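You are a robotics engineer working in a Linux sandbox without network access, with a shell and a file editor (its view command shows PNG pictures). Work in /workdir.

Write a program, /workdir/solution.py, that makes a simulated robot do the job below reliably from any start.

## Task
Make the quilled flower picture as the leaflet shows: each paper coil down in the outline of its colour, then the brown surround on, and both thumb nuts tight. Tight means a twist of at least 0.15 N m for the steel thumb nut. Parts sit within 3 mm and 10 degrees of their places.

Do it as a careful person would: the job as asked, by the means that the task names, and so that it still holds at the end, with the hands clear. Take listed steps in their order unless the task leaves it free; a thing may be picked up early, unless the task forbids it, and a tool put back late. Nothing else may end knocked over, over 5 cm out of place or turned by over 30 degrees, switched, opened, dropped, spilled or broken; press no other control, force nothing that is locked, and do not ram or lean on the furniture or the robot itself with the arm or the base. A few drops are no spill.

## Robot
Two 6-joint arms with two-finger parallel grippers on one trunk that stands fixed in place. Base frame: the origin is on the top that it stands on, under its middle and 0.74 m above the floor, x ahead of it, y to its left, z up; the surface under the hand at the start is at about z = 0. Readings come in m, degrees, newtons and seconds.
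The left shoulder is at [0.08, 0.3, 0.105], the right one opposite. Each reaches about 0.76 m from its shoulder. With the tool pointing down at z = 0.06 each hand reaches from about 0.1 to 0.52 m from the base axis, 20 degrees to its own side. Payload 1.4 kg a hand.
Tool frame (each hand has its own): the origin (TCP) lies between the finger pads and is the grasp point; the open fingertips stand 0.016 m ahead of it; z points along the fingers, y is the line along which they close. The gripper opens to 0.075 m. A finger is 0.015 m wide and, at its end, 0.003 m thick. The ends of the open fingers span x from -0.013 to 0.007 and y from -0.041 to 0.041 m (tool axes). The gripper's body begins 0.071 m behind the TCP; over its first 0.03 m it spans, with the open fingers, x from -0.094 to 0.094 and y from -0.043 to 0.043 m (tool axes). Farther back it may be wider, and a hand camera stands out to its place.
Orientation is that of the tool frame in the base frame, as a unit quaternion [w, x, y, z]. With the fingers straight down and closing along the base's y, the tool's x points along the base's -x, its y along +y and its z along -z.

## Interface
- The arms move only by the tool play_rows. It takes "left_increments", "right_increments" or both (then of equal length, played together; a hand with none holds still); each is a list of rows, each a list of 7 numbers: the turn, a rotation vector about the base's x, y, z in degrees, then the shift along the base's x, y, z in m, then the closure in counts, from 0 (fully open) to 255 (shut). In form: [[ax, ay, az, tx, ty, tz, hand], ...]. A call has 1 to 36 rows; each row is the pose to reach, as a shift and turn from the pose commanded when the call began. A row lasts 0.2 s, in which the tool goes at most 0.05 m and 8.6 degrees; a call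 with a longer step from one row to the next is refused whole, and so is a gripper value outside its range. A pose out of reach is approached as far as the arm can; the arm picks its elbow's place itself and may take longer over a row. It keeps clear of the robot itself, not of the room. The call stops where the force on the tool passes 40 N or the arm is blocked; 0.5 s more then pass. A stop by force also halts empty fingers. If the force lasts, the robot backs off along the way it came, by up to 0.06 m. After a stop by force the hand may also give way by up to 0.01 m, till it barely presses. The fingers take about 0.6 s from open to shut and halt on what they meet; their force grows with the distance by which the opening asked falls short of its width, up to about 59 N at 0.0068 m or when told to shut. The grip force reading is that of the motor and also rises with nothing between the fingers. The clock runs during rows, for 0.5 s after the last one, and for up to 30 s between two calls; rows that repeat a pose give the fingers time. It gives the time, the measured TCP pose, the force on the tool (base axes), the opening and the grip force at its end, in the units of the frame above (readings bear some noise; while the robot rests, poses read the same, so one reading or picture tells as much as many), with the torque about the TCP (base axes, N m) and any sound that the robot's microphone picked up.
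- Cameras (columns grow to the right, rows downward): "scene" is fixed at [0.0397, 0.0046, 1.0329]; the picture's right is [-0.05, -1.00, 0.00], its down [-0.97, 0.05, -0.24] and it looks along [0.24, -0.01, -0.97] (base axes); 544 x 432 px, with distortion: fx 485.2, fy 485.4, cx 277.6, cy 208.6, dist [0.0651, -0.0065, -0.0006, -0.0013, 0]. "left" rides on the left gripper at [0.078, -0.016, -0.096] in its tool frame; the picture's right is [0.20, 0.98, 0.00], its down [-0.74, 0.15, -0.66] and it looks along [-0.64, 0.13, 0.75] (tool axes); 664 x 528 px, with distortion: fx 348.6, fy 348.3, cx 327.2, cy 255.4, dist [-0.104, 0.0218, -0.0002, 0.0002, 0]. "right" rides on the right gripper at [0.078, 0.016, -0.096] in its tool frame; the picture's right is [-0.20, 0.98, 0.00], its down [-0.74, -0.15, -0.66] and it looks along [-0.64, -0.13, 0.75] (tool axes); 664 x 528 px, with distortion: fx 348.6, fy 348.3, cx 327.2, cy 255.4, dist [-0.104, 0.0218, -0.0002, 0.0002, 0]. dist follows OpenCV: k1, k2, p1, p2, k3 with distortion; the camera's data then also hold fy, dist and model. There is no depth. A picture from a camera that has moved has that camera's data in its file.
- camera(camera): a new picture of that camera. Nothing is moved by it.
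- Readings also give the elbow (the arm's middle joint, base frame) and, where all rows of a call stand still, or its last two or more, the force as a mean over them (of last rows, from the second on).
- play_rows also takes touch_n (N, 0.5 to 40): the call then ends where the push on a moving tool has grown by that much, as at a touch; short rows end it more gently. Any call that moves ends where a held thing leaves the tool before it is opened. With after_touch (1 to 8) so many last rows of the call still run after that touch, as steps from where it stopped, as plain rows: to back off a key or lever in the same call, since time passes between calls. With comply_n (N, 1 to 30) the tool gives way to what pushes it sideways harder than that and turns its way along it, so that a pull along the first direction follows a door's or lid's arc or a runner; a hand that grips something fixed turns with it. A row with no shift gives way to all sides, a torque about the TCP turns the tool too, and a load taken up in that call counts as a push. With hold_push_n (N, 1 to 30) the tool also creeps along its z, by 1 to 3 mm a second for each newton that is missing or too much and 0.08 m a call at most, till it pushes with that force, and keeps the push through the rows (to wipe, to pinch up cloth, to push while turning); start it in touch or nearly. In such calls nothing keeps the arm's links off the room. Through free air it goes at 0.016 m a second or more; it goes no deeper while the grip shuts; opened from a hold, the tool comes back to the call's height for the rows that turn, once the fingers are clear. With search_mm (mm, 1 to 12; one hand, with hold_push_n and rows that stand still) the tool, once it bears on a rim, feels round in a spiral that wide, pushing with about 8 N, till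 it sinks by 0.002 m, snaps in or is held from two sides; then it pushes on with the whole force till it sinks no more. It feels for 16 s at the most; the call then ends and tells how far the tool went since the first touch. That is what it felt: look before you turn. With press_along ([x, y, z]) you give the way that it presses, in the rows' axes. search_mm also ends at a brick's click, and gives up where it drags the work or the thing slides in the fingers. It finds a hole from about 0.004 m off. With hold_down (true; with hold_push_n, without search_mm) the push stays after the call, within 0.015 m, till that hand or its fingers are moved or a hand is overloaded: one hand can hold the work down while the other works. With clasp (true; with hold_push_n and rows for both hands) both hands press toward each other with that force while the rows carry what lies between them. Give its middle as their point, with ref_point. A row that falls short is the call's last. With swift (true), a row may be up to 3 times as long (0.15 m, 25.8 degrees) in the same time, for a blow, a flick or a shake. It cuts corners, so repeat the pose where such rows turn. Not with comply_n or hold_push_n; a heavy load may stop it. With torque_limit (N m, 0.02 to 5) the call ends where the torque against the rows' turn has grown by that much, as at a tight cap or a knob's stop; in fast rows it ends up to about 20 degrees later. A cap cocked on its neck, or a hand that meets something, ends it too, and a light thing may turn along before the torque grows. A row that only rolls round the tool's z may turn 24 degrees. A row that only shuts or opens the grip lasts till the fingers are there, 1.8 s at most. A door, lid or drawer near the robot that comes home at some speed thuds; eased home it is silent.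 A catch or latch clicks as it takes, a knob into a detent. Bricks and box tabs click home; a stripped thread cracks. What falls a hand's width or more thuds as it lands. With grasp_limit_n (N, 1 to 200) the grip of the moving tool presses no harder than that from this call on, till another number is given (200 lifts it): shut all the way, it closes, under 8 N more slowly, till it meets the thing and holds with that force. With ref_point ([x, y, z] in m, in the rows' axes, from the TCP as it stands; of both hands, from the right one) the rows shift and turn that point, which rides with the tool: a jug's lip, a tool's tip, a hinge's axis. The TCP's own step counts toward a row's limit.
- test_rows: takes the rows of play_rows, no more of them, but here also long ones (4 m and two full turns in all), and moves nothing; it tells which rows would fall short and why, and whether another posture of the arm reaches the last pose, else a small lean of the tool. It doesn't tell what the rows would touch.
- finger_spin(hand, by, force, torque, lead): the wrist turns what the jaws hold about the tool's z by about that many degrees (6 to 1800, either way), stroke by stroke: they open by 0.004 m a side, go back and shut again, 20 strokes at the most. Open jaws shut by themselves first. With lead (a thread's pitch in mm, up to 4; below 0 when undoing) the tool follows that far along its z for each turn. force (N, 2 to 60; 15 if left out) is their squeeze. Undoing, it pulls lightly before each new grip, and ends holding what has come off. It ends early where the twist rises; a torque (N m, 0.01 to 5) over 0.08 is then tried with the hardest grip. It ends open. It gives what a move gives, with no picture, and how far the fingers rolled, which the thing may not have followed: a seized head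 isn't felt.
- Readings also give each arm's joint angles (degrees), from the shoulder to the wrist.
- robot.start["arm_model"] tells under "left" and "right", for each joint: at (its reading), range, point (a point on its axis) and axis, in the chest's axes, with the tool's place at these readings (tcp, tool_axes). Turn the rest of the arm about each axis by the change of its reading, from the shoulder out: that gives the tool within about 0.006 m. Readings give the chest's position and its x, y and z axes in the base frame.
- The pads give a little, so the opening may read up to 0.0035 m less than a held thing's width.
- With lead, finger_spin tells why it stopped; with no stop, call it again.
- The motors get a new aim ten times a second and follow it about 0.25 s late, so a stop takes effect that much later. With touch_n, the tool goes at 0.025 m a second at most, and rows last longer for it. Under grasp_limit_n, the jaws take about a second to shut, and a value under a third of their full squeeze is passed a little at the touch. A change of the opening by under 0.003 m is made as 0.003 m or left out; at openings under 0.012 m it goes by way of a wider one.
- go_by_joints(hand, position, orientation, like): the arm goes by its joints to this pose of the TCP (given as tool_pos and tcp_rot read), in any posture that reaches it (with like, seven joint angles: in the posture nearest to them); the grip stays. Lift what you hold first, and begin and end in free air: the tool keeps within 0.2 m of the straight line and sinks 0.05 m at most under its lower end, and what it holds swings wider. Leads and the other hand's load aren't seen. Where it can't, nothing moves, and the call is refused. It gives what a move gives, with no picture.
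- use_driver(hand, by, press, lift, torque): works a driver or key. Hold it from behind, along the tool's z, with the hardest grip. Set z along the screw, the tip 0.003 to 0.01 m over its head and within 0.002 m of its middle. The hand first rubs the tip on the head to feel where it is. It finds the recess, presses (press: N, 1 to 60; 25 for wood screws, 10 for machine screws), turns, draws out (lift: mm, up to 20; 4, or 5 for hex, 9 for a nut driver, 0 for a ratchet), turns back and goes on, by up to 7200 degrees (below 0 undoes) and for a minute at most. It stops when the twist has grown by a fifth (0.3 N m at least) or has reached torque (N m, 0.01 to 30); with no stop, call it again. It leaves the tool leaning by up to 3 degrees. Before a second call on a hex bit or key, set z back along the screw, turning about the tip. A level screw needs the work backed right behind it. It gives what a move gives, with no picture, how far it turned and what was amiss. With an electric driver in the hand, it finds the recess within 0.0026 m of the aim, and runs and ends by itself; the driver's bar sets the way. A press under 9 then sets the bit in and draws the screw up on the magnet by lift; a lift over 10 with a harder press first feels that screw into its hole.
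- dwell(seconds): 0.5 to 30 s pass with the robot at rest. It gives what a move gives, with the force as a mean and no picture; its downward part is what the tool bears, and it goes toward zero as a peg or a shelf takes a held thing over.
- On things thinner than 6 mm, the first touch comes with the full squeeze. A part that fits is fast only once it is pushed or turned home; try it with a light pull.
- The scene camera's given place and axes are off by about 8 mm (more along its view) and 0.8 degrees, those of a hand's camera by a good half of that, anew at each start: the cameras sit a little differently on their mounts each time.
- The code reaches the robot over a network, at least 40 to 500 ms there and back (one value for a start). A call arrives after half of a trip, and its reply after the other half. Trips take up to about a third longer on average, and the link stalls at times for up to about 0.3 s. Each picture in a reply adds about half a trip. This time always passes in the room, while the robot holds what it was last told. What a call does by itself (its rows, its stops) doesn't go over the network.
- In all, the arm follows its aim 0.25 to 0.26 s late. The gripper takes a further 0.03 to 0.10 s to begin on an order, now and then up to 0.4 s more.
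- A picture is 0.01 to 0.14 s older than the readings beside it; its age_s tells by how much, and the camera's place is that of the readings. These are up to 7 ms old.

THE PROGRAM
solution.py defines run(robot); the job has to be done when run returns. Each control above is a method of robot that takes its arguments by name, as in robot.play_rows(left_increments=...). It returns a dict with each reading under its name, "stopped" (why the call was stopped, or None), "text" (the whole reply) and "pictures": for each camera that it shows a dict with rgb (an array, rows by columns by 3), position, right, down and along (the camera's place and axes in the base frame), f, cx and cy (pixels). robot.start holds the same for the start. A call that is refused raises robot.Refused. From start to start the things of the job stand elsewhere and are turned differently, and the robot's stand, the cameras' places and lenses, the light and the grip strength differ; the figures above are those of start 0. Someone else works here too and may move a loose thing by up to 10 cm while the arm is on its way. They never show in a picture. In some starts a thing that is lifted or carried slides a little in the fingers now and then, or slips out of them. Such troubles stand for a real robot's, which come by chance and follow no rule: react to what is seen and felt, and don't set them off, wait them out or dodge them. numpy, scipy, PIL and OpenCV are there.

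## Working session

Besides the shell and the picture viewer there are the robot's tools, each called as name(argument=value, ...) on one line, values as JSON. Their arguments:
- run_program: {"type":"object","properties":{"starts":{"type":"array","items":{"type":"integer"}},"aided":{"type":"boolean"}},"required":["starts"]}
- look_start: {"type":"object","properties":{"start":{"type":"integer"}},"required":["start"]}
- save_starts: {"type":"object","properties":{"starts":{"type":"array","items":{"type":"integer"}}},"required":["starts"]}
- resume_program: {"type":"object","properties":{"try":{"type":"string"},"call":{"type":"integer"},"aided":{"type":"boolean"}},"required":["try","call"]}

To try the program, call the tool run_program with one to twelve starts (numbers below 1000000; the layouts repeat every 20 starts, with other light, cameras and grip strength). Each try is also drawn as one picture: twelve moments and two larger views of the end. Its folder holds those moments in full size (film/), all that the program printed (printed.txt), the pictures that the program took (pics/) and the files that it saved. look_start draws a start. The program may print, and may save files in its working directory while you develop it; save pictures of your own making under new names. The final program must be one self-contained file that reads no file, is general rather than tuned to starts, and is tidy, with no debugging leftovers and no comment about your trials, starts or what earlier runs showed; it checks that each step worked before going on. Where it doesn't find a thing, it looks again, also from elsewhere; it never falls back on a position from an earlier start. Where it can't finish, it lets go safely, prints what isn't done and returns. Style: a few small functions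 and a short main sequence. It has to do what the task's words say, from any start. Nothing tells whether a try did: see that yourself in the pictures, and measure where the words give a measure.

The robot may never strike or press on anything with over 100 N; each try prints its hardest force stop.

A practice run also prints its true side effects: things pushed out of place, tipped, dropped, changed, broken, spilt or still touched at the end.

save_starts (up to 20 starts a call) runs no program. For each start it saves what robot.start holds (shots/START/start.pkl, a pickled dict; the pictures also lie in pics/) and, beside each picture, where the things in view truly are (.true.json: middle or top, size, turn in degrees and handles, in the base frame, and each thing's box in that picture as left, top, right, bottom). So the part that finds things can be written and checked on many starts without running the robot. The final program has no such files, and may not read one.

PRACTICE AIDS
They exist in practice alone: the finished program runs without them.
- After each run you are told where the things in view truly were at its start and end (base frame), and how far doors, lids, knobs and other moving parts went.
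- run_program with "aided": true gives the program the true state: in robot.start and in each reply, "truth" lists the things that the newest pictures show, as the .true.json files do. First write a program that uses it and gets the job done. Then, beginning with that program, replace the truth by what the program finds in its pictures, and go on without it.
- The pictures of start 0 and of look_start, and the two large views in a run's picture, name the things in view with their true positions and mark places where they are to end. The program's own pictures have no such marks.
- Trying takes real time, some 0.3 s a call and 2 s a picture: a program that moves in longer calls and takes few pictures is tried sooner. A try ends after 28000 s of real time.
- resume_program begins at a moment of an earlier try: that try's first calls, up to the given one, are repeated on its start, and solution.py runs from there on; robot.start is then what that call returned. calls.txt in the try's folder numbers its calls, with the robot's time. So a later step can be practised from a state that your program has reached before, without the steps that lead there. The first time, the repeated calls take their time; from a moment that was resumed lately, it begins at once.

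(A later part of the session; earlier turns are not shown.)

```bash
cd /workdir; cat src/a_geometry.py src/b_vision.py
```

```text
"""Makes the quilled flower picture: ten coils, the surround, two thumb nuts.

Lengths are in mm and angles in degrees. Poses are 4x4 matrices, often stacks of them. The world
frame lies on the table under the middle of the picture panel, with x away from the robot and z up.
The arms read their own place poorly, so every hand picture is matched to the board's grid and the
flower's outlines, and a Kalman filter learns from that where each hand truly is.
"""
from collections import Counter, namedtuple
from functools import cached_property

import cv2
import numpy as np
from numpy.linalg import inv, norm
from scipy.spatial.transform import Rotation

X, Y, Z = AXES = np.eye(3)
COMPASS = np.column_stack([f(np.arange(20) * np.pi / 10) for f in (np.cos, np.sin)])


# ---------------------------------------------------------------- poses

def pose(place=(0, 0, 0), turn=(0, 0, 0)):
    """Poses from places and rotation vectors."""
    place, turn = np.broadcast_arrays(np.asarray(place, float), np.asarray(turn, float))
    T = np.zeros(place.shape[:-1] + (4, 4))
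    T[..., :3, :3] = Rotation.from_rotvec(np.radians(turn.reshape(-1, 3))).as_matrix().reshape(place.shape + (3,))
    T[..., :3, 3] = place
    T[..., 3, 3] = 1
    return T


def about(axis, angle):
    return pose(turn=np.multiply.outer(angle, axis))


def frame(place, x, y, z):
    T = pose(place)
    T[:3, :3] = Rotation.from_matrix(np.column_stack([x, y, z])).as_matrix()
    return T


def nudge(T, twist):
    """T shifted by twist[:3] and turned about its own origin by twist[3:], both in world axes."""
    twist = np.asarray(twist, float)
    moved = pose(turn=twist[..., 3:]) @ T
    moved[..., :3, 3] = T[..., :3, 3] + twist[..., :3]
    return moved


def gap(T, U):
    """The twist that takes T to U."""
    R = U[..., :3, :3] @ np.swapaxes(T[..., :3, :3], -1, -2)
    turn = Rotation.from_matrix(R.reshape(-1, 3, 3)).as_rotvec(degrees=True)
    return np.concatenate([U[..., :3, 3] - T[..., :3, 3], turn.reshape(R.shape[:-1])], -1)


def carried(T, points):
    return points @ np.swapaxes(T[..., :3, :3], -1, -2) + T[..., None, :3, 3]


def raised(T, height):
    return pose(np.multiply.outer(height, Z)) @ T


def near(T, U, shift, turn):
    twist = gap(T, U)
    return norm(twist[:3]) < shift and norm(twist[3:]) < turn


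def apart(T, U):
    """The level distance between two poses."""
    return norm((T - U)[:2, 3])


def unit(v):
    return v / (norm(v, axis=-1, keepdims=True) + 1e-12)


def slant(T, direction=Z):
    """The angle between the z axis of T and a direction."""
    return np.degrees(np.arccos(np.clip(T[..., :3, 2] @ direction, -1, 1)))


def yaw_of(T):
    return np.degrees(np.arctan2(T[1, 0], T[0, 0]))


def lattice(*axes):
    return np.stack(np.meshgrid(*axes, indexing="ij"), -1).reshape(-1, len(axes)).astype(float)


def rectangle(x0, x1, y0, y1):
    return np.array([(x0, y0), (x1, y0), (x1, y1), (x0, y1)], float)


def at_height(points, z):
    return np.column_stack([points, np.full(len(points), float(z))])


def closed(polygon):
    return np.vstack([polygon, polygon[:1]])


# ---------------------------------------------------------------- the things of the job

STEP, BRIGHT_LINE, DARK_LINE = (-1, 0, 1), (-.5, 1, -.5), (.5, -1, .5)


def edge(curve, kind, spacing, side=None, flank=0.1):
    """Marks along a curve: a point, one a little ahead, one to the (brighter) side, and the kind."""
    curve = np.asarray(curve, float)
    run = np.r_[0, np.cumsum(norm(np.diff(curve, axis=0), axis=1))]
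    count = max(1, round(run[-1] / spacing))
    stops = (np.arange(count) + .5) * run[-1] / count
    here, ahead = (np.column_stack([np.interp(stops + d, run, c) for c in curve.T]) for d in (0, .2))
    across = unit(np.cross(Z, ahead - here)) if side is None else np.asarray(side)
    return np.stack([here, ahead, here + flank * across, np.tile(kind, (count, 1))], 1)


def dark_disc(centre, radius, z, spacing=.5):
    return edge(closed(at_height(centre + radius * COMPASS[::-1], z)), STEP, spacing)


class Shape:
    """A prism along z whose outline may be pointed at its -x and +x ends; a coil unless said otherwise."""
    handle = np.zeros(3)    # the point that comes between the jaws
    force = 8               # the grip, in N
    floor = 9.5             # how far over its underside the fingertips stay
    depth = 7               # how far it sinks into its place
    clear = .55             # the score with which its face counts as seen

    def __init__(self, length, width, height, points=(.5, .5), turns=0, phase=0, inset=.55):
        self.length, self.width, self.height, self.points = length, width, height, points
        self.turns, self.phase, self.inset = turns, phase, inset
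        self.round = length == width
        self.belly = length / 2 * (points[0] - points[1]) / sum(points)
        self.twists = np.arange(0, 360, 30 if self.round else 180 if points[0] == points[1] else 360)
        ring = self.outline(np.arange(24) * np.pi / 12)
        self.corners = np.vstack([at_height(ring, -height / 2), at_height(ring, height / 2)])
        self.parts = [self.corners]
        self.feet = np.array([(end * (length - width), 0, -height / 2) for end in (-.8, .8)])

    def outline(self, t, inset=0.0):
        a, b = self.points
        bulge = ((1 + np.cos(t)) * (a + b) / (2 * a)) ** a * ((1 - np.cos(t)) * (a + b) / (2 * b)) ** b
        return np.column_stack([(self.length / 2 - inset) * np.cos(t),
                                (self.width / 2 - inset) * np.sign(np.sin(t)) * bulge])

    def rim(self, offset):
        """The 14-sided wall that stands round a coil on the panel."""
        corners = self.outline(np.arange(14) * np.pi / 7)
        normals = unit(np.roll(corners, -1, 0) - corners)[:, ::-1] * (1, -1)
        mitres = unit(normals + np.roll(normals, 1, 0))
        return corners + offset * mitres / (mitres * normals).sum(1, keepdims=True)

    def face(self, side):
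        """Marks along the spiral of the upper (1) or lower (-1) face."""
        t = np.linspace(.6, self.turns - .4, 400)
        spiral = self.outline(self.phase + 2 * np.pi * t, self.inset) * (.06 + .94 * t / self.turns)[:, None]
        return edge(at_height(spiral, side * self.height / 2), BRIGHT_LINE, self.width / 20, flank=.9)


class Nut(Shape):
    force, floor, depth, clear = 35, 4, 6, .3

    def face(self, side):
        """Marks round the hole and round the face, which mirrors the dark hand."""
        return np.vstack([dark_disc((0, 0), radius, side * self.height / 2, 1) for radius in (3, 11.75)])


BOARD_TOP, BATTEN_TOP, PANEL_TOP, RIM_TOP, SURROUND_TOP, STUD_TOP = 16, 24, 28, 35, 40, 52
BOARD, PANEL = rectangle(-120, 210, -400, 400), rectangle(-105, 105, -115, 115)
WINDOW = rectangle(-89, 89, -90, 90)
STUDS = np.array([(0, 103.), (0, -103.)])


class Surround:
    """The brown frame; it is held by a side bar, across the first of its two holes."""
    feet = at_height(STUDS, -6)
    handle, force, width, round = at_height(STUDS, 0)[0], 200, 25, False
    parts = [np.vstack([at_height(rectangle(*bar), z) for z in (-6, 6)]) for bar in
             ((-105, -89, -115, 115), (89, 105, -115, 115), (-105, 105, -115, -90), (-105, 105, 90, 115))]
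    corners = at_height(np.vstack([lattice((-97, 97), np.arange(-108, 109, 6)),
                                   lattice(np.r_[-94:-9:6, 10:95:6], (-103, 103))]), -6)


CENTRE = Shape(24, 24, 17, turns=4)
PETAL = Shape(40, 24, 17, (.835, .477), turns=4, phase=np.pi, inset=.85)
LEAF = Shape(46, 18, 17, (.58, .58), turns=3, inset=.4)
BUD = Shape(18, 18, 17, turns=3)
NUT, SURROUND = Nut(24.4, 24.4, 14), Surround()
SHAPES = dict(yellow=CENTRE, orange=PETAL, red=PETAL, blue=PETAL, purple=PETAL, pink=PETAL,
              green=LEAF, teal=BUD, steel=NUT, brown=SURROUND)


class Place:
    """Where a part belongs on the panel."""

    def __init__(self, colour, x, y, yaw=0.0, out=0.0, foot=PANEL_TOP):
        self.colour, self.shape = colour, SHAPES[colour]
        self.pose = pose((x, y, foot + self.shape.height / 2), yaw * Z) @ pose(out * X)


FLOWER = [Place("yellow", 20, 0, 90),
          Place("orange", 20, 0, -72, 41.5), Place("red", 20, 0, 0, 41.5), Place("blue", 20, 0, 72, 41.5),
          Place("purple", 20, 0, 144, 41.5), Place("pink", 20, 0, -144, 41.5),
          Place("green", -61.5, -31.06, -70), Place("green", -61.5, 31.06, 70),
          Place("teal", -24.3, -66.1, 90), Place("teal", -24.3, 66.1, 90)]
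NUTS = [Place("steel", *stud, foot=STUD_TOP - NUT.depth) for stud in STUDS]
HOME = pose((0, 0, (PANEL_TOP + SURROUND_TOP) / 2))
STEMS = [((5, 0), (-85.5, 0)), ((-45, 0), (-28, 55)), ((-45, 0), (-28, -55))]


def rim_of(place, offset, z):
    return at_height(carried(place.pose, at_height(place.shape.rim(offset), 0))[:, :2], z)


GRID = [((x, -385), (x, 385)) for x in range(-105, 196, 50)] + [((-105, y), (195, y)) for y in range(-375, 376, 50)]
GRID_MARKS = np.vstack([edge(at_height(np.array(line) - .4, BOARD_TOP), BRIGHT_LINE, 6.25, flank=.8) for line in GRID])
PANEL_MARKS = np.vstack([edge(closed(at_height(PANEL, PANEL_TOP)), STEP, 5)]
                        + [edge(at_height(np.array(line), PANEL_TOP), DARK_LINE, 4, flank=2) for line in STEMS]
                        + [edge(closed(rim_of(place, 3, RIM_TOP)), STEP, 3.5) for place in FLOWER])


# ---------------------------------------------------------------- the hand

TIP = 15.7
FINGER = ((0, 2.9), (6, 3.8), (12, 4.8), (20, 6.3), (30, 9), (40, 18), (55, 31), (72, 35))


def finger(side, opening):
    """Points on a finger in the tool frame; FINGER gives its thickness by the height over its tip."""
    return np.array([(x, side * (opening / 2 + y), TIP - h) for h, thick in FINGER for y in (0, thick)
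                     for x in np.linspace(-6 - .77 * min(h, 60), 6.1 - .6 * max(y - 9, 0), 3 + h // 12)])


def finger_marks(opening):
    """The finger edges that the hand's camera sees against the background."""
    marks, h = [], np.linspace(1, 30, 8)
    for s in (1, -1):
        y = s * opening / 2
        outer = np.column_stack([6.1 + 0 * h, y + s * (2.84 + .139 * h + .0015 * h * h), TIP - h])
        marks += [edge(outer, STEP, 2, s * Y), edge([(-6.8, y, TIP - 1), (-29.1, y, TIP - 30)], STEP, 2.5, -s * Y),
                  edge([(4.5, y, TIP), (-4.5, y, TIP)], STEP, 1.8, -s * Y),
                  edge([(6.1, y + s * .8, TIP), (6.1, y + s * 2, TIP)], STEP, .4, Z)]
    return np.vstack(marks)


PALM = lattice(np.linspace(-94, 14, 5), np.linspace(-62, 62, 6), (-50, -95))
WRIST = lattice((-80, -44, -8), (-36, 0, 36), (-140, -200))
LENS = lattice((45, 76, 106), (-30, 0, 30), (-88, -126))


def hand(opening):
    return np.vstack([finger(1, opening), finger(-1, opening), PALM, WRIST, LENS])


# ---------------------------------------------------------------- pictures

HUES = dict(red=(340, 369, .6), pink=(8, 45, .16), purple=(41, 100, .35), blue=(110, 162, .3), teal=(162, 205, .35),
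            green=(205, 260, .35), yellow=(260, 303, .68), orange=(300, 340, .66))
BOARD_CHROMA, SURROUND_REDNESS = np.array([.2, -.16]), .27


def sample(image, pixels):
    if not pixels.size:
        return np.zeros(pixels.shape[:-1] + image.shape[2:])
    flat = np.ascontiguousarray(pixels, np.float32).reshape(-1, pixels.shape[-2], 2)
    found = cv2.remap(image, flat, None, cv2.INTER_LINEAR, borderMode=cv2.BORDER_REPLICATE)
    return found.reshape(pixels.shape[:-1] + image.shape[2:])


def disc(diameter):
    return cv2.getStructuringElement(cv2.MORPH_ELLIPSE, (int(diameter) | 1,) * 2)


class View:
    """A picture, its camera's pose, and a mask of what the hand hides in it."""

    def __init__(self, picture, tint=(0, 0)):
        self.rgb = np.asarray(picture["rgb"], np.float32)
        self.log = np.log(self.rgb + 20)
        self.grey = np.log(self.rgb.mean(2) + 10)
        self.pose = frame(1000 * np.array(picture["position"]), picture["right"], picture["down"], picture["along"])
        self.focal = np.array([picture["f"], picture.get("fy", picture["f"])])
        self.middle = np.array([picture["cx"], picture["cy"]])
        self.distortion = np.array(picture.get("dist", np.zeros(5)), float)
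        self.hidden = np.zeros(self.grey.shape, np.uint8)
        soft = np.log(cv2.GaussianBlur(self.rgb, (0, 0), .7) + 8)
        self.tint = np.asarray(tint, np.float32)
        self.chroma = soft[..., ::2] - soft[..., 1:2] - self.tint

    @cached_property
    def redness(self):
        excess = self.rgb[..., 0] + 8 - np.exp(SURROUND_REDNESS + self.tint[0]) * (self.rgb[..., 1] + 8)
        return cv2.GaussianBlur(excess, (0, 0), 1) / 50

    def project(self, points, camera=None):
        local = carried(inv(self.pose if camera is None else camera), points)
        flat = np.clip(local[..., :2] / np.maximum(local[..., 2:], 1), -4, 4)
        k1, k2, p1, p2, k3 = self.distortion
        r2 = np.minimum((flat * flat).sum(-1, keepdims=True), 2.5)
        bent = flat * (1 + r2 * (k1 + r2 * (k2 + r2 * k3)) + 2 * (flat * (p2, p1)).sum(-1, keepdims=True))
        return (bent + r2 * (p2, p1)) * self.focal + self.middle

    def rays(self, pixels):
        flat = cv2.undistortPoints(((np.asarray(pixels, float) - self.middle) / self.focal).reshape(-1, 1, 2),
                                   np.eye(3), self.distortion)
        return at_height(flat[:, 0], 1) @ self.pose[:3, :3].T

    def on_level(self, pixels, z):
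        rays = self.rays(pixels)
        return self.pose[:3, 3] + rays * ((z - self.pose[2, 3]) / np.minimum(rays[:, 2], -1e-3))[:, None]

    def scale(self, point):
        """Pixels per mm at a point."""
        return self.focal[0] / max((point - self.pose[:3, 3]) @ self.pose[:3, 2], 40)

    def sees(self, points, border=5):
        pixels = self.project(points)
        inside = ((pixels > border) & (pixels < np.array(self.grey.shape[::-1]) - border)).all(-1)
        return inside & (sample(self.hidden, pixels) == 0)

    def cover(self, mask, points, margin):
        """Paints the convex hull of the points into a mask."""
        hull = cv2.convexHull(np.round(self.project(points)).astype(np.int32))
        cv2.fillConvexPoly(mask, hull, 1)
        cv2.polylines(mask, [hull], True, 1, max(1, int(2 * margin)))

    def coloured(self, colour, enough=1.0):
        """A mask of a colour; HUES gives its range of hue and its least strength."""
        low, high, least = np.minimum(HUES[colour], (np.inf, np.inf, enough))
        strength, hue = cv2.cartToPolar(*cv2.split(self.chroma), angleInDegrees=True)
        least = np.interp(self.grey, (3.4, 4.5, 5.2), (least + .3, least, least * .8))
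        return (((hue - low) % 360 < high - low) & (strength > least) & (self.hidden == 0)).astype(np.uint8)


def blobs(mask, thinnest):
    """The pixels of each patch of a mask, without specks and lines."""
    mask = cv2.morphologyEx(mask, cv2.MORPH_CLOSE, disc(thinnest))
    count, labels = cv2.connectedComponents(cv2.morphologyEx(mask, cv2.MORPH_OPEN, disc(thinnest)))
    return [np.argwhere(labels == i)[:, ::-1] for i in range(1, count)]


# ---------------------------------------------------------------- fitting models to pictures

def spread(shift, turn):
    return np.diag(np.r_[np.broadcast_to(shift, 3), np.broadcast_to(turn, 3)].astype(float))


def settle(misses, start, doubt, guess=None, rounds=6, soft=2.0):
    """Robust Gauss-Newton on poses near their starts; doubt is a root of the prior covariance.

    Gives the poses, their steps from the start in units of doubt, those steps' covariance and the cost."""
    step = np.zeros(start.shape[:-2] + (6,)) if guess is None else guess
    probes = np.vstack([np.zeros(6), .01 * np.eye(6)])
    for _ in range(rounds):
        miss = misses(nudge(start[..., None, :, :], (step[..., None, :] + probes) @ np.swapaxes(doubt, -1, -2)))
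        slope = (miss[..., 1:, :] - miss[..., :1, :]) / .01
        weighted = slope / (1 + (miss[..., :1, :] / soft) ** 2)
        covariance = inv(weighted @ np.swapaxes(slope, -1, -2) + np.eye(6))
        step = step - (covariance @ (weighted @ miss[..., 0, :, None] + step[..., None]))[..., 0]
    best = nudge(start, (doubt @ step[..., None])[..., 0])
    cost = soft ** 2 * np.log1p((misses(best) / soft) ** 2).sum(-1) + (step ** 2).sum(-1)
    return best, step, covariance, cost


def profiles(image, pixels, kinds, reach):
    """How well each mark matches the picture at a row of offsets across it."""
    normal = unit(pixels[1] - pixels[0])[:, ::-1] * (-1, 1)
    flank = ((pixels[2] - pixels[0]) * normal).sum(1)
    normal *= np.where(flank < 0, -1, 1)[:, None]
    offsets = np.arange(-2 * round(reach), 2 * round(reach) + 1) / 2
    across = offsets + np.multiply.outer([-1, 0, 1], np.abs(flank) + 1)[..., None]
    values = sample(image, pixels[0][:, None] + across[..., None] * normal[:, None])
    match = (values * kinds.T[..., None]).sum(0)
    return normal, offsets, match, match - np.abs(kinds[:, 1:2] * (values[0] - values[2])) / 2


def best_shift(normal, offsets, strength):
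    """The picture shift under which most marks find their like."""
    ticks = np.arange(-offsets[-1], offsets[-1] + .1, max(1, offsets[-1] / 14))
    shifts = lattice(ticks, ticks)
    shifts = shifts[norm(shifts, axis=1) <= offsets[-1]]
    table = cv2.GaussianBlur(np.clip(strength, 0, .4), (0, 1), 1 + offsets[-1] / 6)
    columns = np.round(2 * (shifts @ normal.T + offsets[-1])).astype(int)
    return shifts[table[np.arange(len(normal)), columns].sum(1).argmax()]


Fit = namedtuple("Fit", "pose covariance found score")


def track(image, project, marks, start, doubt, reach, window=3):
    """Fits a pose so that project(pose, points) lays the marks onto the picture's edges and lines."""
    best, step, rows = start, None, np.arange(len(marks))
    for stage, span in enumerate((reach + window, window, 3, 2)):
        pixels = np.stack([project(best, marks[:, i]) for i in range(3)])
        normal, offsets, match, strength = profiles(image, pixels, marks[:, 3], span)
        expected = normal @ best_shift(normal, offsets, strength) if stage == 0 else np.zeros(len(marks))
        near = np.abs(offsets - expected[:, None]) <= min(window, span)
        peak = np.clip(np.where(near, match, -9).argmax(1), 1, len(offsets) - 2)
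        before, top, after = (match[rows, peak + i] for i in (-1, 0, 1))
        offset = offsets[peak] + np.clip((after - before) / (4 * (2 * top - before - after) + 1e-6), -.5, .5)
        found = (strength[rows, peak] > .07) & (top >= np.maximum(before, after))
        weight = found / (.3 * np.sqrt(max(1, found.sum() / 80)) * (2.5, 1.5, 1, 1)[stage])
        aim = pixels[0] + offset[:, None] * normal
        best, step, covariance, _ = settle(lambda T: ((project(T, marks[:, 0]) - aim) * normal).sum(-1) * weight,
                                           start, doubt, step, 3, weight.max() * (2.5, 1, .6, .5)[stage] + 1e-6)
    pixels = np.stack([project(best, marks[:, i]) for i in range(3)])
    found &= np.abs(((pixels[0] - aim) * normal).sum(-1)) < .8
    match = profiles(image, pixels, marks[:, 3], 0)[2]
    return Fit(best, doubt @ covariance @ doubt.T, found, np.tanh(match / .25).mean())


def track_thing(view, marks, start, doubt, reach, image=None, window=2):
    """Fits the pose of a thing by those of its marks that are in sight."""
    seen = view.sees(carried(start, marks[:, 0]))
    if seen.sum() < 25:
        return Fit(start, doubt @ doubt.T, np.zeros(1, bool), 0.0)
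    return track(view.grey if image is None else image, lambda T, points: view.project(carried(T, points)),
                 marks[seen], start, doubt, reach * view.scale(start[:3, 3]), window)


def track_face(view, shape, start, doubt, reach):
    """Fits the face that is in sight; a spiral also matches a turn off, so several reaches are tried."""
    marks = shape.face(np.sign(start[:3, 2] @ (view.pose[:3, 3] - start[:3, 3])))
    return best_fit(track_thing(view, marks, start, doubt, share * reach) for share in (0, .4, 1))


def best_fit(fits):
    return max(fits, key=lambda fit: fit.score)


def find_flower(view):
    """The camera's pose in the world from the flower's coloured patches, or None."""
    patches = []
    for colour in HUES:
        for blob in blobs(view.coloured(colour, .45), 4 * view.scale(np.zeros(3)) + 1):
            spot = view.on_level(blob.mean(0), RIM_TOP)[0]
            if 60 < len(blob) / view.scale(spot) ** 2 < 1100:
                patches += [(spot[:2] - place.pose[:2, 3], place.pose[:3, 3] - 5 * Z, blob.mean(0))
                            for place in FLOWER if place.colour == colour]
    if not patches:
        return None
    origins, places, pixels = map(np.array, zip(*patches))
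    agree = max(norm(origins[:, None] - origins, axis=2) < 20, key=sum)
    if agree.sum() < 6:
        return None
    start = pose(-np.r_[np.median(origins[agree], 0), 0]) @ view.pose
    noise = view.scale(np.r_[origins[agree][0], PANEL_TOP])

    def misses(T):
        return (view.project(places[agree], T) - pixels[agree]).reshape(T.shape[:-2] + (-1,)) / noise

    return settle(misses, start, spread(25, 4))[0]
```

```bash
cd /workdir; cat src/c_arm.py src/d_things.py
```

```text
# ---------------------------------------------------------------- what stands in the way

class Ground:
    """A height map of the bench."""
    CELL, CORNER = 2, np.array([-600, -950])

    def __init__(self):
        self.map = np.zeros((600, 950), np.float32)

    def add(self, points, top, margin=0):
        cells = np.round((np.asarray(points)[:, :2] - self.CORNER) / self.CELL).astype(np.int32)
        hull = cv2.convexHull(np.ascontiguousarray(cells[:, ::-1]))
        mask = cv2.fillConvexPoly(np.zeros(self.map.shape, np.uint8), hull, 1)
        if margin:
            cv2.polylines(mask, [hull], True, 1, round(2 * margin / self.CELL))
        np.maximum(self.map, top, out=self.map, where=mask > 0)

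    def height(self, points):
        cells = np.round((points[..., :2] - self.CORNER) / self.CELL).astype(int)
        return self.map[cells[..., 0].clip(0, self.map.shape[0] - 1), cells[..., 1].clip(0, self.map.shape[1] - 1)]

    def clearance(self, T, points):
        points = carried(T, points)
        return (points[..., 2] - self.height(points)).min(-1)

    def hides(self, points, eye):
        rays = eye - points
        over = points + np.multiply.outer([1.5, 4, 7, 11, 16, 22, 30], rays / np.maximum(rays[:, 2:], 1))
        return (self.height(over) > over[..., 2]).any(0)

    def hit(self, view, pixel, above):
        """Where a pixel's ray first comes within a height of the ground."""
        ray = view.rays(pixel)[0]
        heights = np.arange(min(300, view.pose[2, 3] - 20), -1, -1.)
        points = view.pose[:3, 3] + np.outer((heights - view.pose[2, 3]) / min(ray[2], -.05), ray)
        return points[np.argmax(heights <= self.height(points) + above)]


def in_sight(marks, view, ground, distance):
    eye = view.pose[:3, 3]
    marks = marks[view.sees(marks[:, 0]) & (norm(marks[:, 0] - eye, axis=1) < distance)]
    return marks[~ground.hides(marks[:, 0], eye)]


# ---------------------------------------------------------------- the arms

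UPPER_ARM, FOREARM, ELBOW_BEND = 264, 252.3, 13.76
CHAIN = (((0, 0, 0), 2, 0), ((20, 0, 0), 1, 0), ((0, 0, UPPER_ARM), 1, -ELBOW_BEND), ((0, 0, FOREARM), 1, ELBOW_BEND),
         ((0, 0, 73.7), 0, -90), ((0, 0, 0), 2, 0))
FLANGE = pose((44, 0, 166.7))
LOWEST, HIGHEST = np.array([(-110, -60, 25, -88, 2, -118), (110, 118, 175, 88, 178, 118)])
DOWN = about(Y, 180)
FULL_OPENING, SHUT, CRUISE = 75, 255, 76


class Setback(Exception):
    """A step did not go as planned; the job goes on from what is seen then."""


def links(root, joints):
    chain = [np.broadcast_to(root, joints.shape[:-1] + (4, 4))]
    for i, (offset, axis, zero) in enumerate(CHAIN):
        chain.append(chain[-1] @ pose(offset, np.multiply.outer(joints[..., i] + zero, AXES[axis])))
    return chain + [chain[-1] @ FLANGE]


def joints_for(tool):
    """The joint angles for tool poses in the arm's own frame, and their least room to a limit."""
    wrist = tool @ inv(FLANGE)
    swing = np.arctan2(wrist[..., 1, 3], wrist[..., 0, 3])
    M = about(Z, -np.degrees(swing)) @ wrist
    pitch = np.arctan2(M[..., 0, 2], M[..., 2, 2]) % (2 * np.pi)
    out, up = M[..., 0, 3] - 20 - 73.7 * np.sin(pitch), M[..., 2, 3] - 73.7 * np.cos(pitch)
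    bend = np.arccos(np.clip((out ** 2 + up ** 2 - UPPER_ARM ** 2 - FOREARM ** 2) / (2 * UPPER_ARM * FOREARM), -1, 1))
    lean = np.arctan2(out, up) - np.arctan2(FOREARM * np.sin(bend), UPPER_ARM + FOREARM * np.cos(bend))
    joints = np.degrees(np.stack([swing, lean, bend, pitch - lean - bend, np.arccos(np.clip(M[..., 1, 2], -1, 1)),
                                  np.arctan2(M[..., 1, 0], M[..., 1, 1])], -1)) + (0, 0, ELBOW_BEND, -ELBOW_BEND, 0, 0)
    return joints, np.minimum(joints - LOWEST, HIGHEST - joints).min(-1)


class Arm:
    """An arm with its camera, and a filter for the gap between its readings and its true pose.

    The filter holds a twist of each link, each joint's sag and backlash, and a passing error of the tool."""
    LINK_DOUBT = [(20, 20, 8, .7, .7, 1.5)] + [np.r_[2, 2, 2, .3 + 2.7 * AXES[axis]] for _, axis, _ in CHAIN]
    PASSING = np.array([.6, .6, .6, .15, .15, .15])

    def __init__(self, robot, side, base):
        self.robot, self.side, self.base = robot, side, base
        self.outward = 1 if side == "left" else -1
        self.root = base @ pose((60, 300 * self.outward, 105))
        self.state = np.zeros(60)
        self.covariance = np.diag(np.r_[np.ravel(self.LINK_DOUBT), [.57] * 6, [.17] * 6, self.PASSING] ** 2)
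        self.joints, self.backlash = None, np.zeros(6)
        self.closure, self.tint, self.parked, self.load = 0, np.zeros(2), False, None
        self.take_readings(robot.start)
        self.mount = inv(self.read) @ base @ View(robot.start["pictures"][side]).pose
        self.mount_covariance = spread(4.5, .35) ** 2

    def take_readings(self, reply):
        w, x, y, z = reply[self.side + "_tcp_rot"]
        turn = Rotation.from_quat([x, y, z, w]).as_rotvec(degrees=True)
        self.aim = self.read = self.base @ pose(1000 * np.array(reply[self.side + "_tool_pos"]), turn)
        self.opening = 1000 * reply[self.side + "_grip_width"]
        joints = np.delete(reply[self.side + "_joint angles"], 2)
        if self.side == "left":
            joints = joints * (-1, 1, 1, 1, -1, -1) + (0, 0, 0, 0, 180, 0)
        if self.joints is not None:
            self.backlash = np.clip(self.backlash + (joints - self.joints) / .2, -1, 1)
            self.forget(.15 + norm(joints - self.joints) / 25)
        self.joints, self.reply = joints, reply

    def forget(self, amount):
        keep = np.r_[np.ones(54), np.full(6, np.exp(-amount))]
        self.state *= keep
        self.covariance *= np.outer(keep, keep)
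        self.covariance[54:, 54:] += np.diag((1 - keep[-1] ** 2) * self.PASSING ** 2)

    def effects(self, joints):
        """How each entry of the filter's state twists the tool."""
        *chain, tool = links(self.root, joints)
        twists = np.zeros(joints.shape[:-1] + (7, 6, 6))
        for i, link in enumerate(chain):
            twists[..., i, :3, :3] = twists[..., i, 3:, 3:] = link[..., :3, :3]
            twists[..., i, :3, 3:] = np.radians(np.cross(link[..., :3, :3], (tool - link)[..., :3, 3:], axis=-2))
        jacobian = np.stack([twists[..., i + 1, :, 3 + axis] for i, (_, axis, _) in enumerate(CHAIN)], -1)
        masses = ((1.2, chain[2], chain[3], 2), (1, chain[3], chain[4], 3), (.5, chain[5], chain[5], 4),
                  (.9, chain[6], tool, 6))
        torque = np.stack([sum(-.0098 * kg * np.cross(jacobian[..., 3:, j], ((a + b) / 2 - chain[j + 1])[..., :3, 3])[..., 2]
                               for kg, a, b, link in masses if link > j) for j in range(6)], -1)
        return np.concatenate([*np.moveaxis(twists, -3, 0), jacobian * torque[..., None, :], jacobian * self.backlash,
                               np.broadcast_to(np.eye(6), jacobian.shape)], -1)

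    @property
    def tool(self):
        return nudge(self.read, self.effects(self.joints) @ self.state)

    def solve(self, tool):
        """The readings and joint angles that truly give these tool poses, and the room to the limits."""
        read = tool
        for _ in range(3):
            joints = joints_for(inv(self.root) @ read)[0]
            read = nudge(tool, -self.effects(joints) @ self.state)
        return (read,) + joints_for(inv(self.root) @ read)

    # ---- looking

    def picture(self):
        view = View(self.robot.camera(camera=self.side)["pictures"][self.side], self.tint)
        self.place_camera(view)
        return view

    def place_camera(self, view):
        view.pose, view.hidden[:] = self.mount, 0
        for points in finger(1, self.opening), finger(-1, self.opening):
            for part in points[points[:, 2] >= TIP - 30], points[points[:, 2] <= TIP - 30]:
                view.cover(view.hidden, part, 2.5)
        view.cover(view.hidden, lattice((-3, -90), (-55, 55), (-61, -95)), 2)
        view.pose = self.tool @ self.mount

    def measure_mount(self, view):
        """Finds where the camera truly sits on the hand, from the fingers' outline."""
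        best = best_fit(track(view.log[..., 0], lambda T, points: view.project(points, T), finger_marks(self.opening),
                              self.mount @ pose(depth * Z), np.linalg.cholesky(self.mount_covariance), 40)
                        for depth in np.arange(-2, 3) * np.sqrt(self.mount_covariance[2, 2]))
        if best.found.mean() < .6:
            return False
        self.mount, self.mount_covariance = best.pose, best.covariance + spread(.3, .02) ** 2
        self.place_camera(view)
        return True

    def locate_camera(self, view, landmarks, ground, start=None):
        """Matches the landmarks in a picture and teaches the filter; tells whether that worked."""
        tool, effects = self.tool, self.effects(self.joints)
        expected = effects @ self.covariance @ effects.T
        fit = Fit(tool if start is None else start, expected, np.zeros(1, bool), 0)
        for reach in np.clip(8 + 5 * np.sqrt(np.trace(expected[:3, :3])), 12, 40), 12, 12:
            view.pose = fit.pose @ self.mount
            marks = in_sight(landmarks, view, ground, 450)
            if len(marks) < 40 or fit.found.mean() > .7:
                break
            fit = track(view.log[..., 2], lambda T, points: view.project(points, T @ self.mount), marks, fit.pose,
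                        np.linalg.cholesky(expected), reach, 5)
        worked = fit.found.sum() > 30 and fit.found.mean() > .45
        if worked:
            gain = self.covariance @ effects.T @ inv(expected)
            self.state += gain @ gap(tool, fit.pose)
            self.covariance -= gain @ (expected - fit.covariance) @ gain.T
        view.pose = self.tool @ self.mount
        return worked

    # ---- moving

    def play(self, reads, **options):
        """Plays rows toward these readings; False where a torque limit ended them.

        Friction leaves the tool off its aim, which is only partly made up."""
        twists, axes = gap(self.aim, np.array(reads)), self.base[:3, :3]
        rows = np.column_stack([twists[:, 3:] @ axes, twists[:, :3] @ axes / 1000, np.full(len(reads), self.closure)])
        try:
            reply = self.robot.play_rows(**{self.side + "_increments": rows.tolist()}, **options)
        except self.robot.Refused as refusal:
            raise Setback(f"a move was refused: {refusal}") from None
        self.take_readings(reply)
        if "torque" in (reply["stopped"] or ""):
            return False
        if reply["stopped"] or "out of reach" in reply["text"]:
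            raise Setback(f"the {self.side} arm stopped: {reply['stopped'] or 'out of reach'}")
        self.aim = nudge(reads[-1], .3 * np.clip(gap(reads[-1], self.read), -2, 2))
        return True

    def follow(self, path, pace):
        """Goes through tool poses in straight legs of at most pace mm a row."""
        rows, self.parked = [self.aim], False
        for read, step in zip(self.solve(np.array(path))[0], np.broadcast_to(pace, len(path))):
            twist = gap(rows[-1], read)
            count = int(max(norm(twist[:3]) / step, norm(twist[3:]) / 7.5)) + 1
            rows.extend(nudge(rows[-1], np.outer(np.arange(1, count + 1) / count, twist)))
        for part in np.array_split(np.array(rows[1:] + rows[-1:]), (len(rows) + 22) // 23):
            self.play(part)

    def glide(self, tool, pace=8):
        self.follow([tool], pace)

    def lifted(self, tools):
        """The poses raised to cruising height, leaning outward as far as the reach demands."""
        tools = raised(tools, np.maximum(0, CRUISE - (tools @ pose(TIP * Z))[:, 2, 3]))
        axes = unit(np.cross((tools - self.root)[:, :3, 3], Z))
        options = nudge(tools, np.multiply.outer(np.arange(0, 31, 3), np.hstack([0 * axes, axes])))
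        return options[np.minimum(self.solve(options)[2], 2).argmax(0), np.arange(len(tools))]

    def rise(self):
        self.glide(self.lifted(self.tool[None])[0])

    def route(self, stations):
        """Tool poses along straight lines between joint angles."""
        joints = np.vstack([np.linspace(a, b, int(np.abs(b - a).sum() / 14) + 2)[1:]
                            for a, b in zip(stations, stations[1:])])
        return self.lifted(nudge(links(self.root, joints)[-1], self.effects(joints) @ self.state))

    def travel(self, tool, ground, opening=None):
        """Rises, crosses at cruising height, drawn in if something is in the way, and comes down."""
        if opening is not None:
            self.set_opening(opening)
        ends = self.lifted(np.array([self.tool, tool]))
        first, last = self.solve(ends)[1]
        tucked = [np.array([end[0], 0, 95, 78, 90, end[5]]) for end in (first, last)]
        routes = [self.route([first, *via, last]) for via in ([], tucked[:1], tucked[1:], tucked)]
        points = hand(max(self.opening, opening or 0))
        route = max(routes, key=lambda tools: min(ground.clearance(tools, points).min(), 0))
        self.follow([ends[0], *route, tool], [12] + [35] * len(route) + [12])

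    def set_opening(self, opening):
        """Sets the opening for the next move."""
        self.closure = SHUT * (1 - min(opening / FULL_OPENING, 1))

    def open_to(self, opening):
        self.set_opening(opening)
        self.play([self.aim] * 2)

    def grip(self, force, width):
        self.closure = SHUT
        self.play([self.aim] * 3, grasp_limit_n=force)
        if not width - 7 < self.opening < width + 4:
            raise Setback("the part isn't properly between the fingers")


# ---------------------------------------------------------------- finding the parts

class Thing:
    """A part; rough until a hand has seen it close. While it is carried, held is its pose in the tool."""

    def __init__(self, colour, T, rough=True):
        self.colour, self.shape, self.pose, self.rough, self.held = colour, SHAPES[colour], T, rough, None

    @property
    def corners(self):
        return carried(self.pose, self.shape.corners)

    @property
    def upright(self):
        return slant(self.pose) < 50


FLIP = about(X, 180)


def resting(shape, T, level):
    """The poses lowered until the shape stands on a level."""
    return raised(T, level - carried(T, shape.corners)[..., 2].min(-1))


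def fit_outline(view, shape, blob, unknown, ground):
    """Distinct resting poses whose silhouettes fit a blob, each with its misfit and doubt, the best first."""
    extent = (blob @ COMPASS.T).max(0) + .3
    may_go_on = sample(cv2.dilate(unknown, disc(7)), blob[(blob @ COMPASS.T).argmax(0)]) > 0
    middle = (blob.min(0) + blob.max(0)) / 2
    spot = ground.hit(view, middle, shape.height / 2)
    noise = .4 + .25 * view.scale(spot)

    def misses(T):
        over = (view.project(carried(T, shape.corners)) @ COMPASS.T).max(-2) - extent
        return over * np.where(over > 0, np.where(may_go_on, .15, .6), 1) / noise

    yaws = about(Z, np.arange(0, 360, 30))
    turns = np.vstack([yaws[:1 if shape.round else 12], yaws @ about(X, 90) @ about(Z, 2 * shape.belly)])
    levels = np.unique(ground.height(spot + at_height(lattice((-14, 0, 14), (-14, 0, 14)), 0)))
    starts = np.vstack([resting(shape, pose(view.on_level(middle, level + 10)[0]) @ turns, level) for level in levels])
    options = []
    for penalty, sink, lean in ((0, .3, .7), (30, 4, 20))[:len(levels)]:
        poses, _, _, costs = settle(misses, starts, spread((8, 8, sink), (lean, lean, 20)), rounds=7, soft=3)
        sunk = ground.clearance(poses, .6 * shape.corners) - .2 * shape.height
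        costs += penalty + np.minimum((sunk / (2 + sink)) ** 2, 30)
        for _ in range(3):
            best = poses[costs.argmin()]
            options.append((costs.min(), best, spread((1, 1, sink), (lean / 2, lean / 2, 3))))
            costs[norm(carried(poses, shape.corners)[:, :, None] - carried(best, shape.corners), axis=3)
                  .min(2).max(1) < 2.5] = np.inf
    return sorted((option for option in options if option[0] < np.inf), key=lambda option: option[0])


def fit_spiral(view, shape, T, doubt, reach):
    """Fits a coil's face both ways up, as given and flipped; the way its spiral runs tells which is right."""
    starts = T @ about(Z, shape.twists[::2 if shape.round else 1])
    return [best_fit(track_face(view, shape, start @ flip, doubt, reach) for start in starts) for flip in (np.eye(4), FLIP)]


def fit_coil(view, shape, blob, unknown, ground, top=Z):
    """A blob's best pose and its misfit; where the spiral doesn't tell, the upper face is the one nearer to top."""
    options, judged = fit_outline(view, shape, blob, unknown, ground), []
    for cost, T, doubt in options:
        T = T if T[:3, 2] @ top > 0 else T @ FLIP
        if view.scale(T[:3, 3]) > 1 and cost < options[0][0] + 100:
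            facing = np.clip((abs(T[:3, 2] @ unit(view.pose[:3, 3] - T[:3, 3])) - .2) / .3, 0, 1)
            given, flipped = fit_spiral(view, shape, T, doubt, 2.5)
            fit = flipped if flipped.score > max(given.score + .1, .3) else given
            cost -= 250 * facing * (fit.score - .3)
            T = fit.pose if fit.score > .3 else T
        judged.append((cost, T))
    return min(judged, key=lambda option: option[0])


def nut_faces(view, ground, centre, radius):
    """Places near a centre where a grey disc with a black hole lies, the clearest first."""
    xs, ys = (np.arange(-r - 12, r + 12, 1.5) + c for c, r in zip(centre[:2], np.broadcast_to(radius, 2)))
    points = at_height(lattice(xs, ys), centre[2]).reshape(len(xs), len(ys), 3)
    pixels = view.project(points)
    grey, tinge = sample(view.grey, pixels), norm(sample(view.chroma, pixels), axis=-1)
    ring = np.round(5.2 * COMPASS[::2]).astype(int)
    greys, tinges = (np.array([np.roll(image, step, (0, 1)) for step in ring]) for image in (grey, tinge))
    score = (np.minimum(np.sort(greys, 0)[1] - cv2.blur(grey, (2, 2)), .7) - 2 * greys.std(0)
             - 2 * np.maximum(tinges.mean(0) - .15, 0) - 2 * np.maximum(np.median(grey) - .35 - greys.mean(0), 0))
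    score = cv2.GaussianBlur(score, (0, 0), .6) - .02 * grey + .1
    peaks = (score == cv2.dilate(score, disc(15))) & (score > .25) & view.sees(points)
    return [ground.hit(view, pixels[i, j], NUT.height) - NUT.height / 2 * Z
            for i, j in sorted(np.argwhere(peaks), key=lambda peak: -score[tuple(peak)])]


def fit_nut(view, ground, was):
    """The pose of a nut about where it was, by its hole or else by its face; or None."""
    for spot in nut_faces(view, ground, was[:3, 3] + 7 * Z, 25):
        fit = track_thing(view, dark_disc((0, 0), 3, 7), pose(spot), spread((3, 3, 0), 0), 3)
        if fit.score > .5:
            return fit.pose
    fit = track_face(view, NUT, was, spread((3, 3, 0), 0), 8)
    return fit.pose if fit.score > NUT.clear else None


def fit_place(view, shape, home):
    """The pose of a nut on its stud or a coil in its outline, or None; and whether it sits as it should."""
    if shape is NUT:
        fit = best_fit(track_face(view, NUT, raised(home, -sunk), spread((.3, .3, 2), 0), 2) for sunk in (0, 3, 6))
        return (fit.pose, True) if fit.score > NUT.clear else (None, False)
    leans = at_height(np.vstack([12 * COMPASS[::4], 25 * COMPASS[::2]]), 0)
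    askew = np.vstack([resting(shape, home @ pose(turn=leans), PANEL_TOP), raised(home, [shape.depth])])
    for starts in home[None], askew, home[None] @ FLIP:
        starts = (starts[:, None] @ about(Z, shape.twists[::2 if shape.round else 1])).reshape(-1, 4, 4)
        fit = best_fit(track_face(view, shape, start, spread(3, (6, 6, 15)), 5) for start in starts)
        if fit.score > shape.clear:
            face, due = (carried(T, shape.height / 2 * Z[None]) for T in (fit.pose, home))
            aside = norm(view.on_level(view.project(face), due[0, 2]) - due)
            return fit.pose, slant(fit.pose) < 6.5 and aside < 2.2 and fit.pose[2, 3] < home[2, 3] + 4.5
    return None, False


def track_surround(view, start, doubt, reach, from_y=-np.inf):
    """Fits the surround's silhouette, which is redder than all that lies round it."""
    eye, marks = (inv(start) @ view.pose)[:2, 3], []
    for polygon in PANEL, WINDOW[::-1]:
        for a, b in zip(polygon, np.roll(polygon, -1, 0)):
            wall_shows = np.linalg.det([b - a, eye - a]) < 0
            marks += [edge(at_height([a, b], -6 if wall_shows else 6), STEP, 3, flank=.5)] * int(min(a[1], b[1]) > from_y)
    return track_thing(view, np.vstack(marks), start, doubt, reach, view.redness, 3)


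def fit_surround(view, ground, was):
    """The surround's pose, or None; where it lies about flat on what is under it, it is taken to lie just so."""
    doubt, shifts = spread(4, 1.5), pose(lattice((-7, 0, 7), (-7, 0, 7), [0]))
    fit = best_fit(track_surround(view, start, doubt, 5) for start in shifts @ was)
    if fit.found.mean() < .55:
        turns = pose(turn=lattice(*[np.arange(-7.5, 8, 2.5)] * 2, [0])) @ about(Z, yaw_of(was))
        starts = (pose(lattice(was[0, 3:], was[1, 3:], np.arange(22, 60, 6)))[:, None] @ turns).reshape(-1, 4, 4)
        starts = starts[np.abs(ground.clearance(starts, SURROUND.corners) - 10) < 15]
        fit = best_fit([fit] + [track_surround(view, start, doubt, 12) for start in starts])
    fit = track_surround(view, fit.pose, doubt, 2)
    flat = pose(fit.pose[:3, 3], yaw_of(fit.pose) * Z)
    height = ground.clearance(flat, SURROUND.corners)
    if abs(height) < 3.5 and slant(fit.pose) < 2.5:
        fit = track_surround(view, raised(flat, -height), spread((1, 1, 0), (0, 0, .5)), 2)
    note("surround", fit.found.mean(), fit.score, gap(np.eye(4), fit.pose))
    return fit.pose if fit.found.mean() > .4 else None


def fit_bar(view, was):
    """Fits the surround from close by: its place by the first hole, its turn by that hole's bar."""
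    hole = track_thing(view, dark_disc(STUDS[0], 3.8, 6), was, spread((1.5, .7, 0), 0), 5)
    start, doubt = hole.pose if hole.score > .7 else was, np.zeros((6, 6))
    doubt[:, 5] = np.r_[start[:3, :3] @ np.radians(np.cross(SURROUND.handle, Z)), start[:3, 2]] / 2
    fit = track_surround(view, start, doubt, 3, from_y=0)
    note("  bar", hole.score, fit.found.mean(), gap(was, start)[:2], gap(was, fit.pose)[3:].round(2).tolist())
    return fit._replace(score=max(hole.score, fit.found.mean()))


def find_surround(view):
    """The surround's pose from a picture of the whole bench, or None."""
    cells = at_height(lattice(np.arange(-320, 320, 4), np.arange(-560, 560, 4)), 30).reshape(160, -1, 3)
    redness = sample(view.chroma, view.project(cells))[..., 0] - SURROUND_REDNESS
    redness = (np.where(redness < .25, redness.clip(-.06, .06), -.06) * view.sees(cells)).astype(np.float32)
    yaws, matches = np.arange(-90, 90, 3), []
    for turn in about(Z, yaws):
        local = np.abs(at_height(lattice(*[np.arange(-172, 173, 4)] * 2), 0) @ turn[:3, :2]).reshape(87, 87, 2)
        wood, band = ((local < PANEL[2] + wide).all(2) & (local > WINDOW[2] - wide).any(2) for wide in (0, 12))
        matches.append(cv2.filter2D(redness, -1, wood / wood.sum() - (band & ~wood) / (band & ~wood).sum()))
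    k, i, j = np.unravel_index(np.argmax(matches), np.shape(matches))
    fit = track_surround(view, pose(cells[i, j], yaws[k] * Z), spread((4, 4, 1), (.3, .3, 2)), 5)
    return fit.pose if matches[k][i, j] > .03 and fit.found.mean() > .3 else None
```

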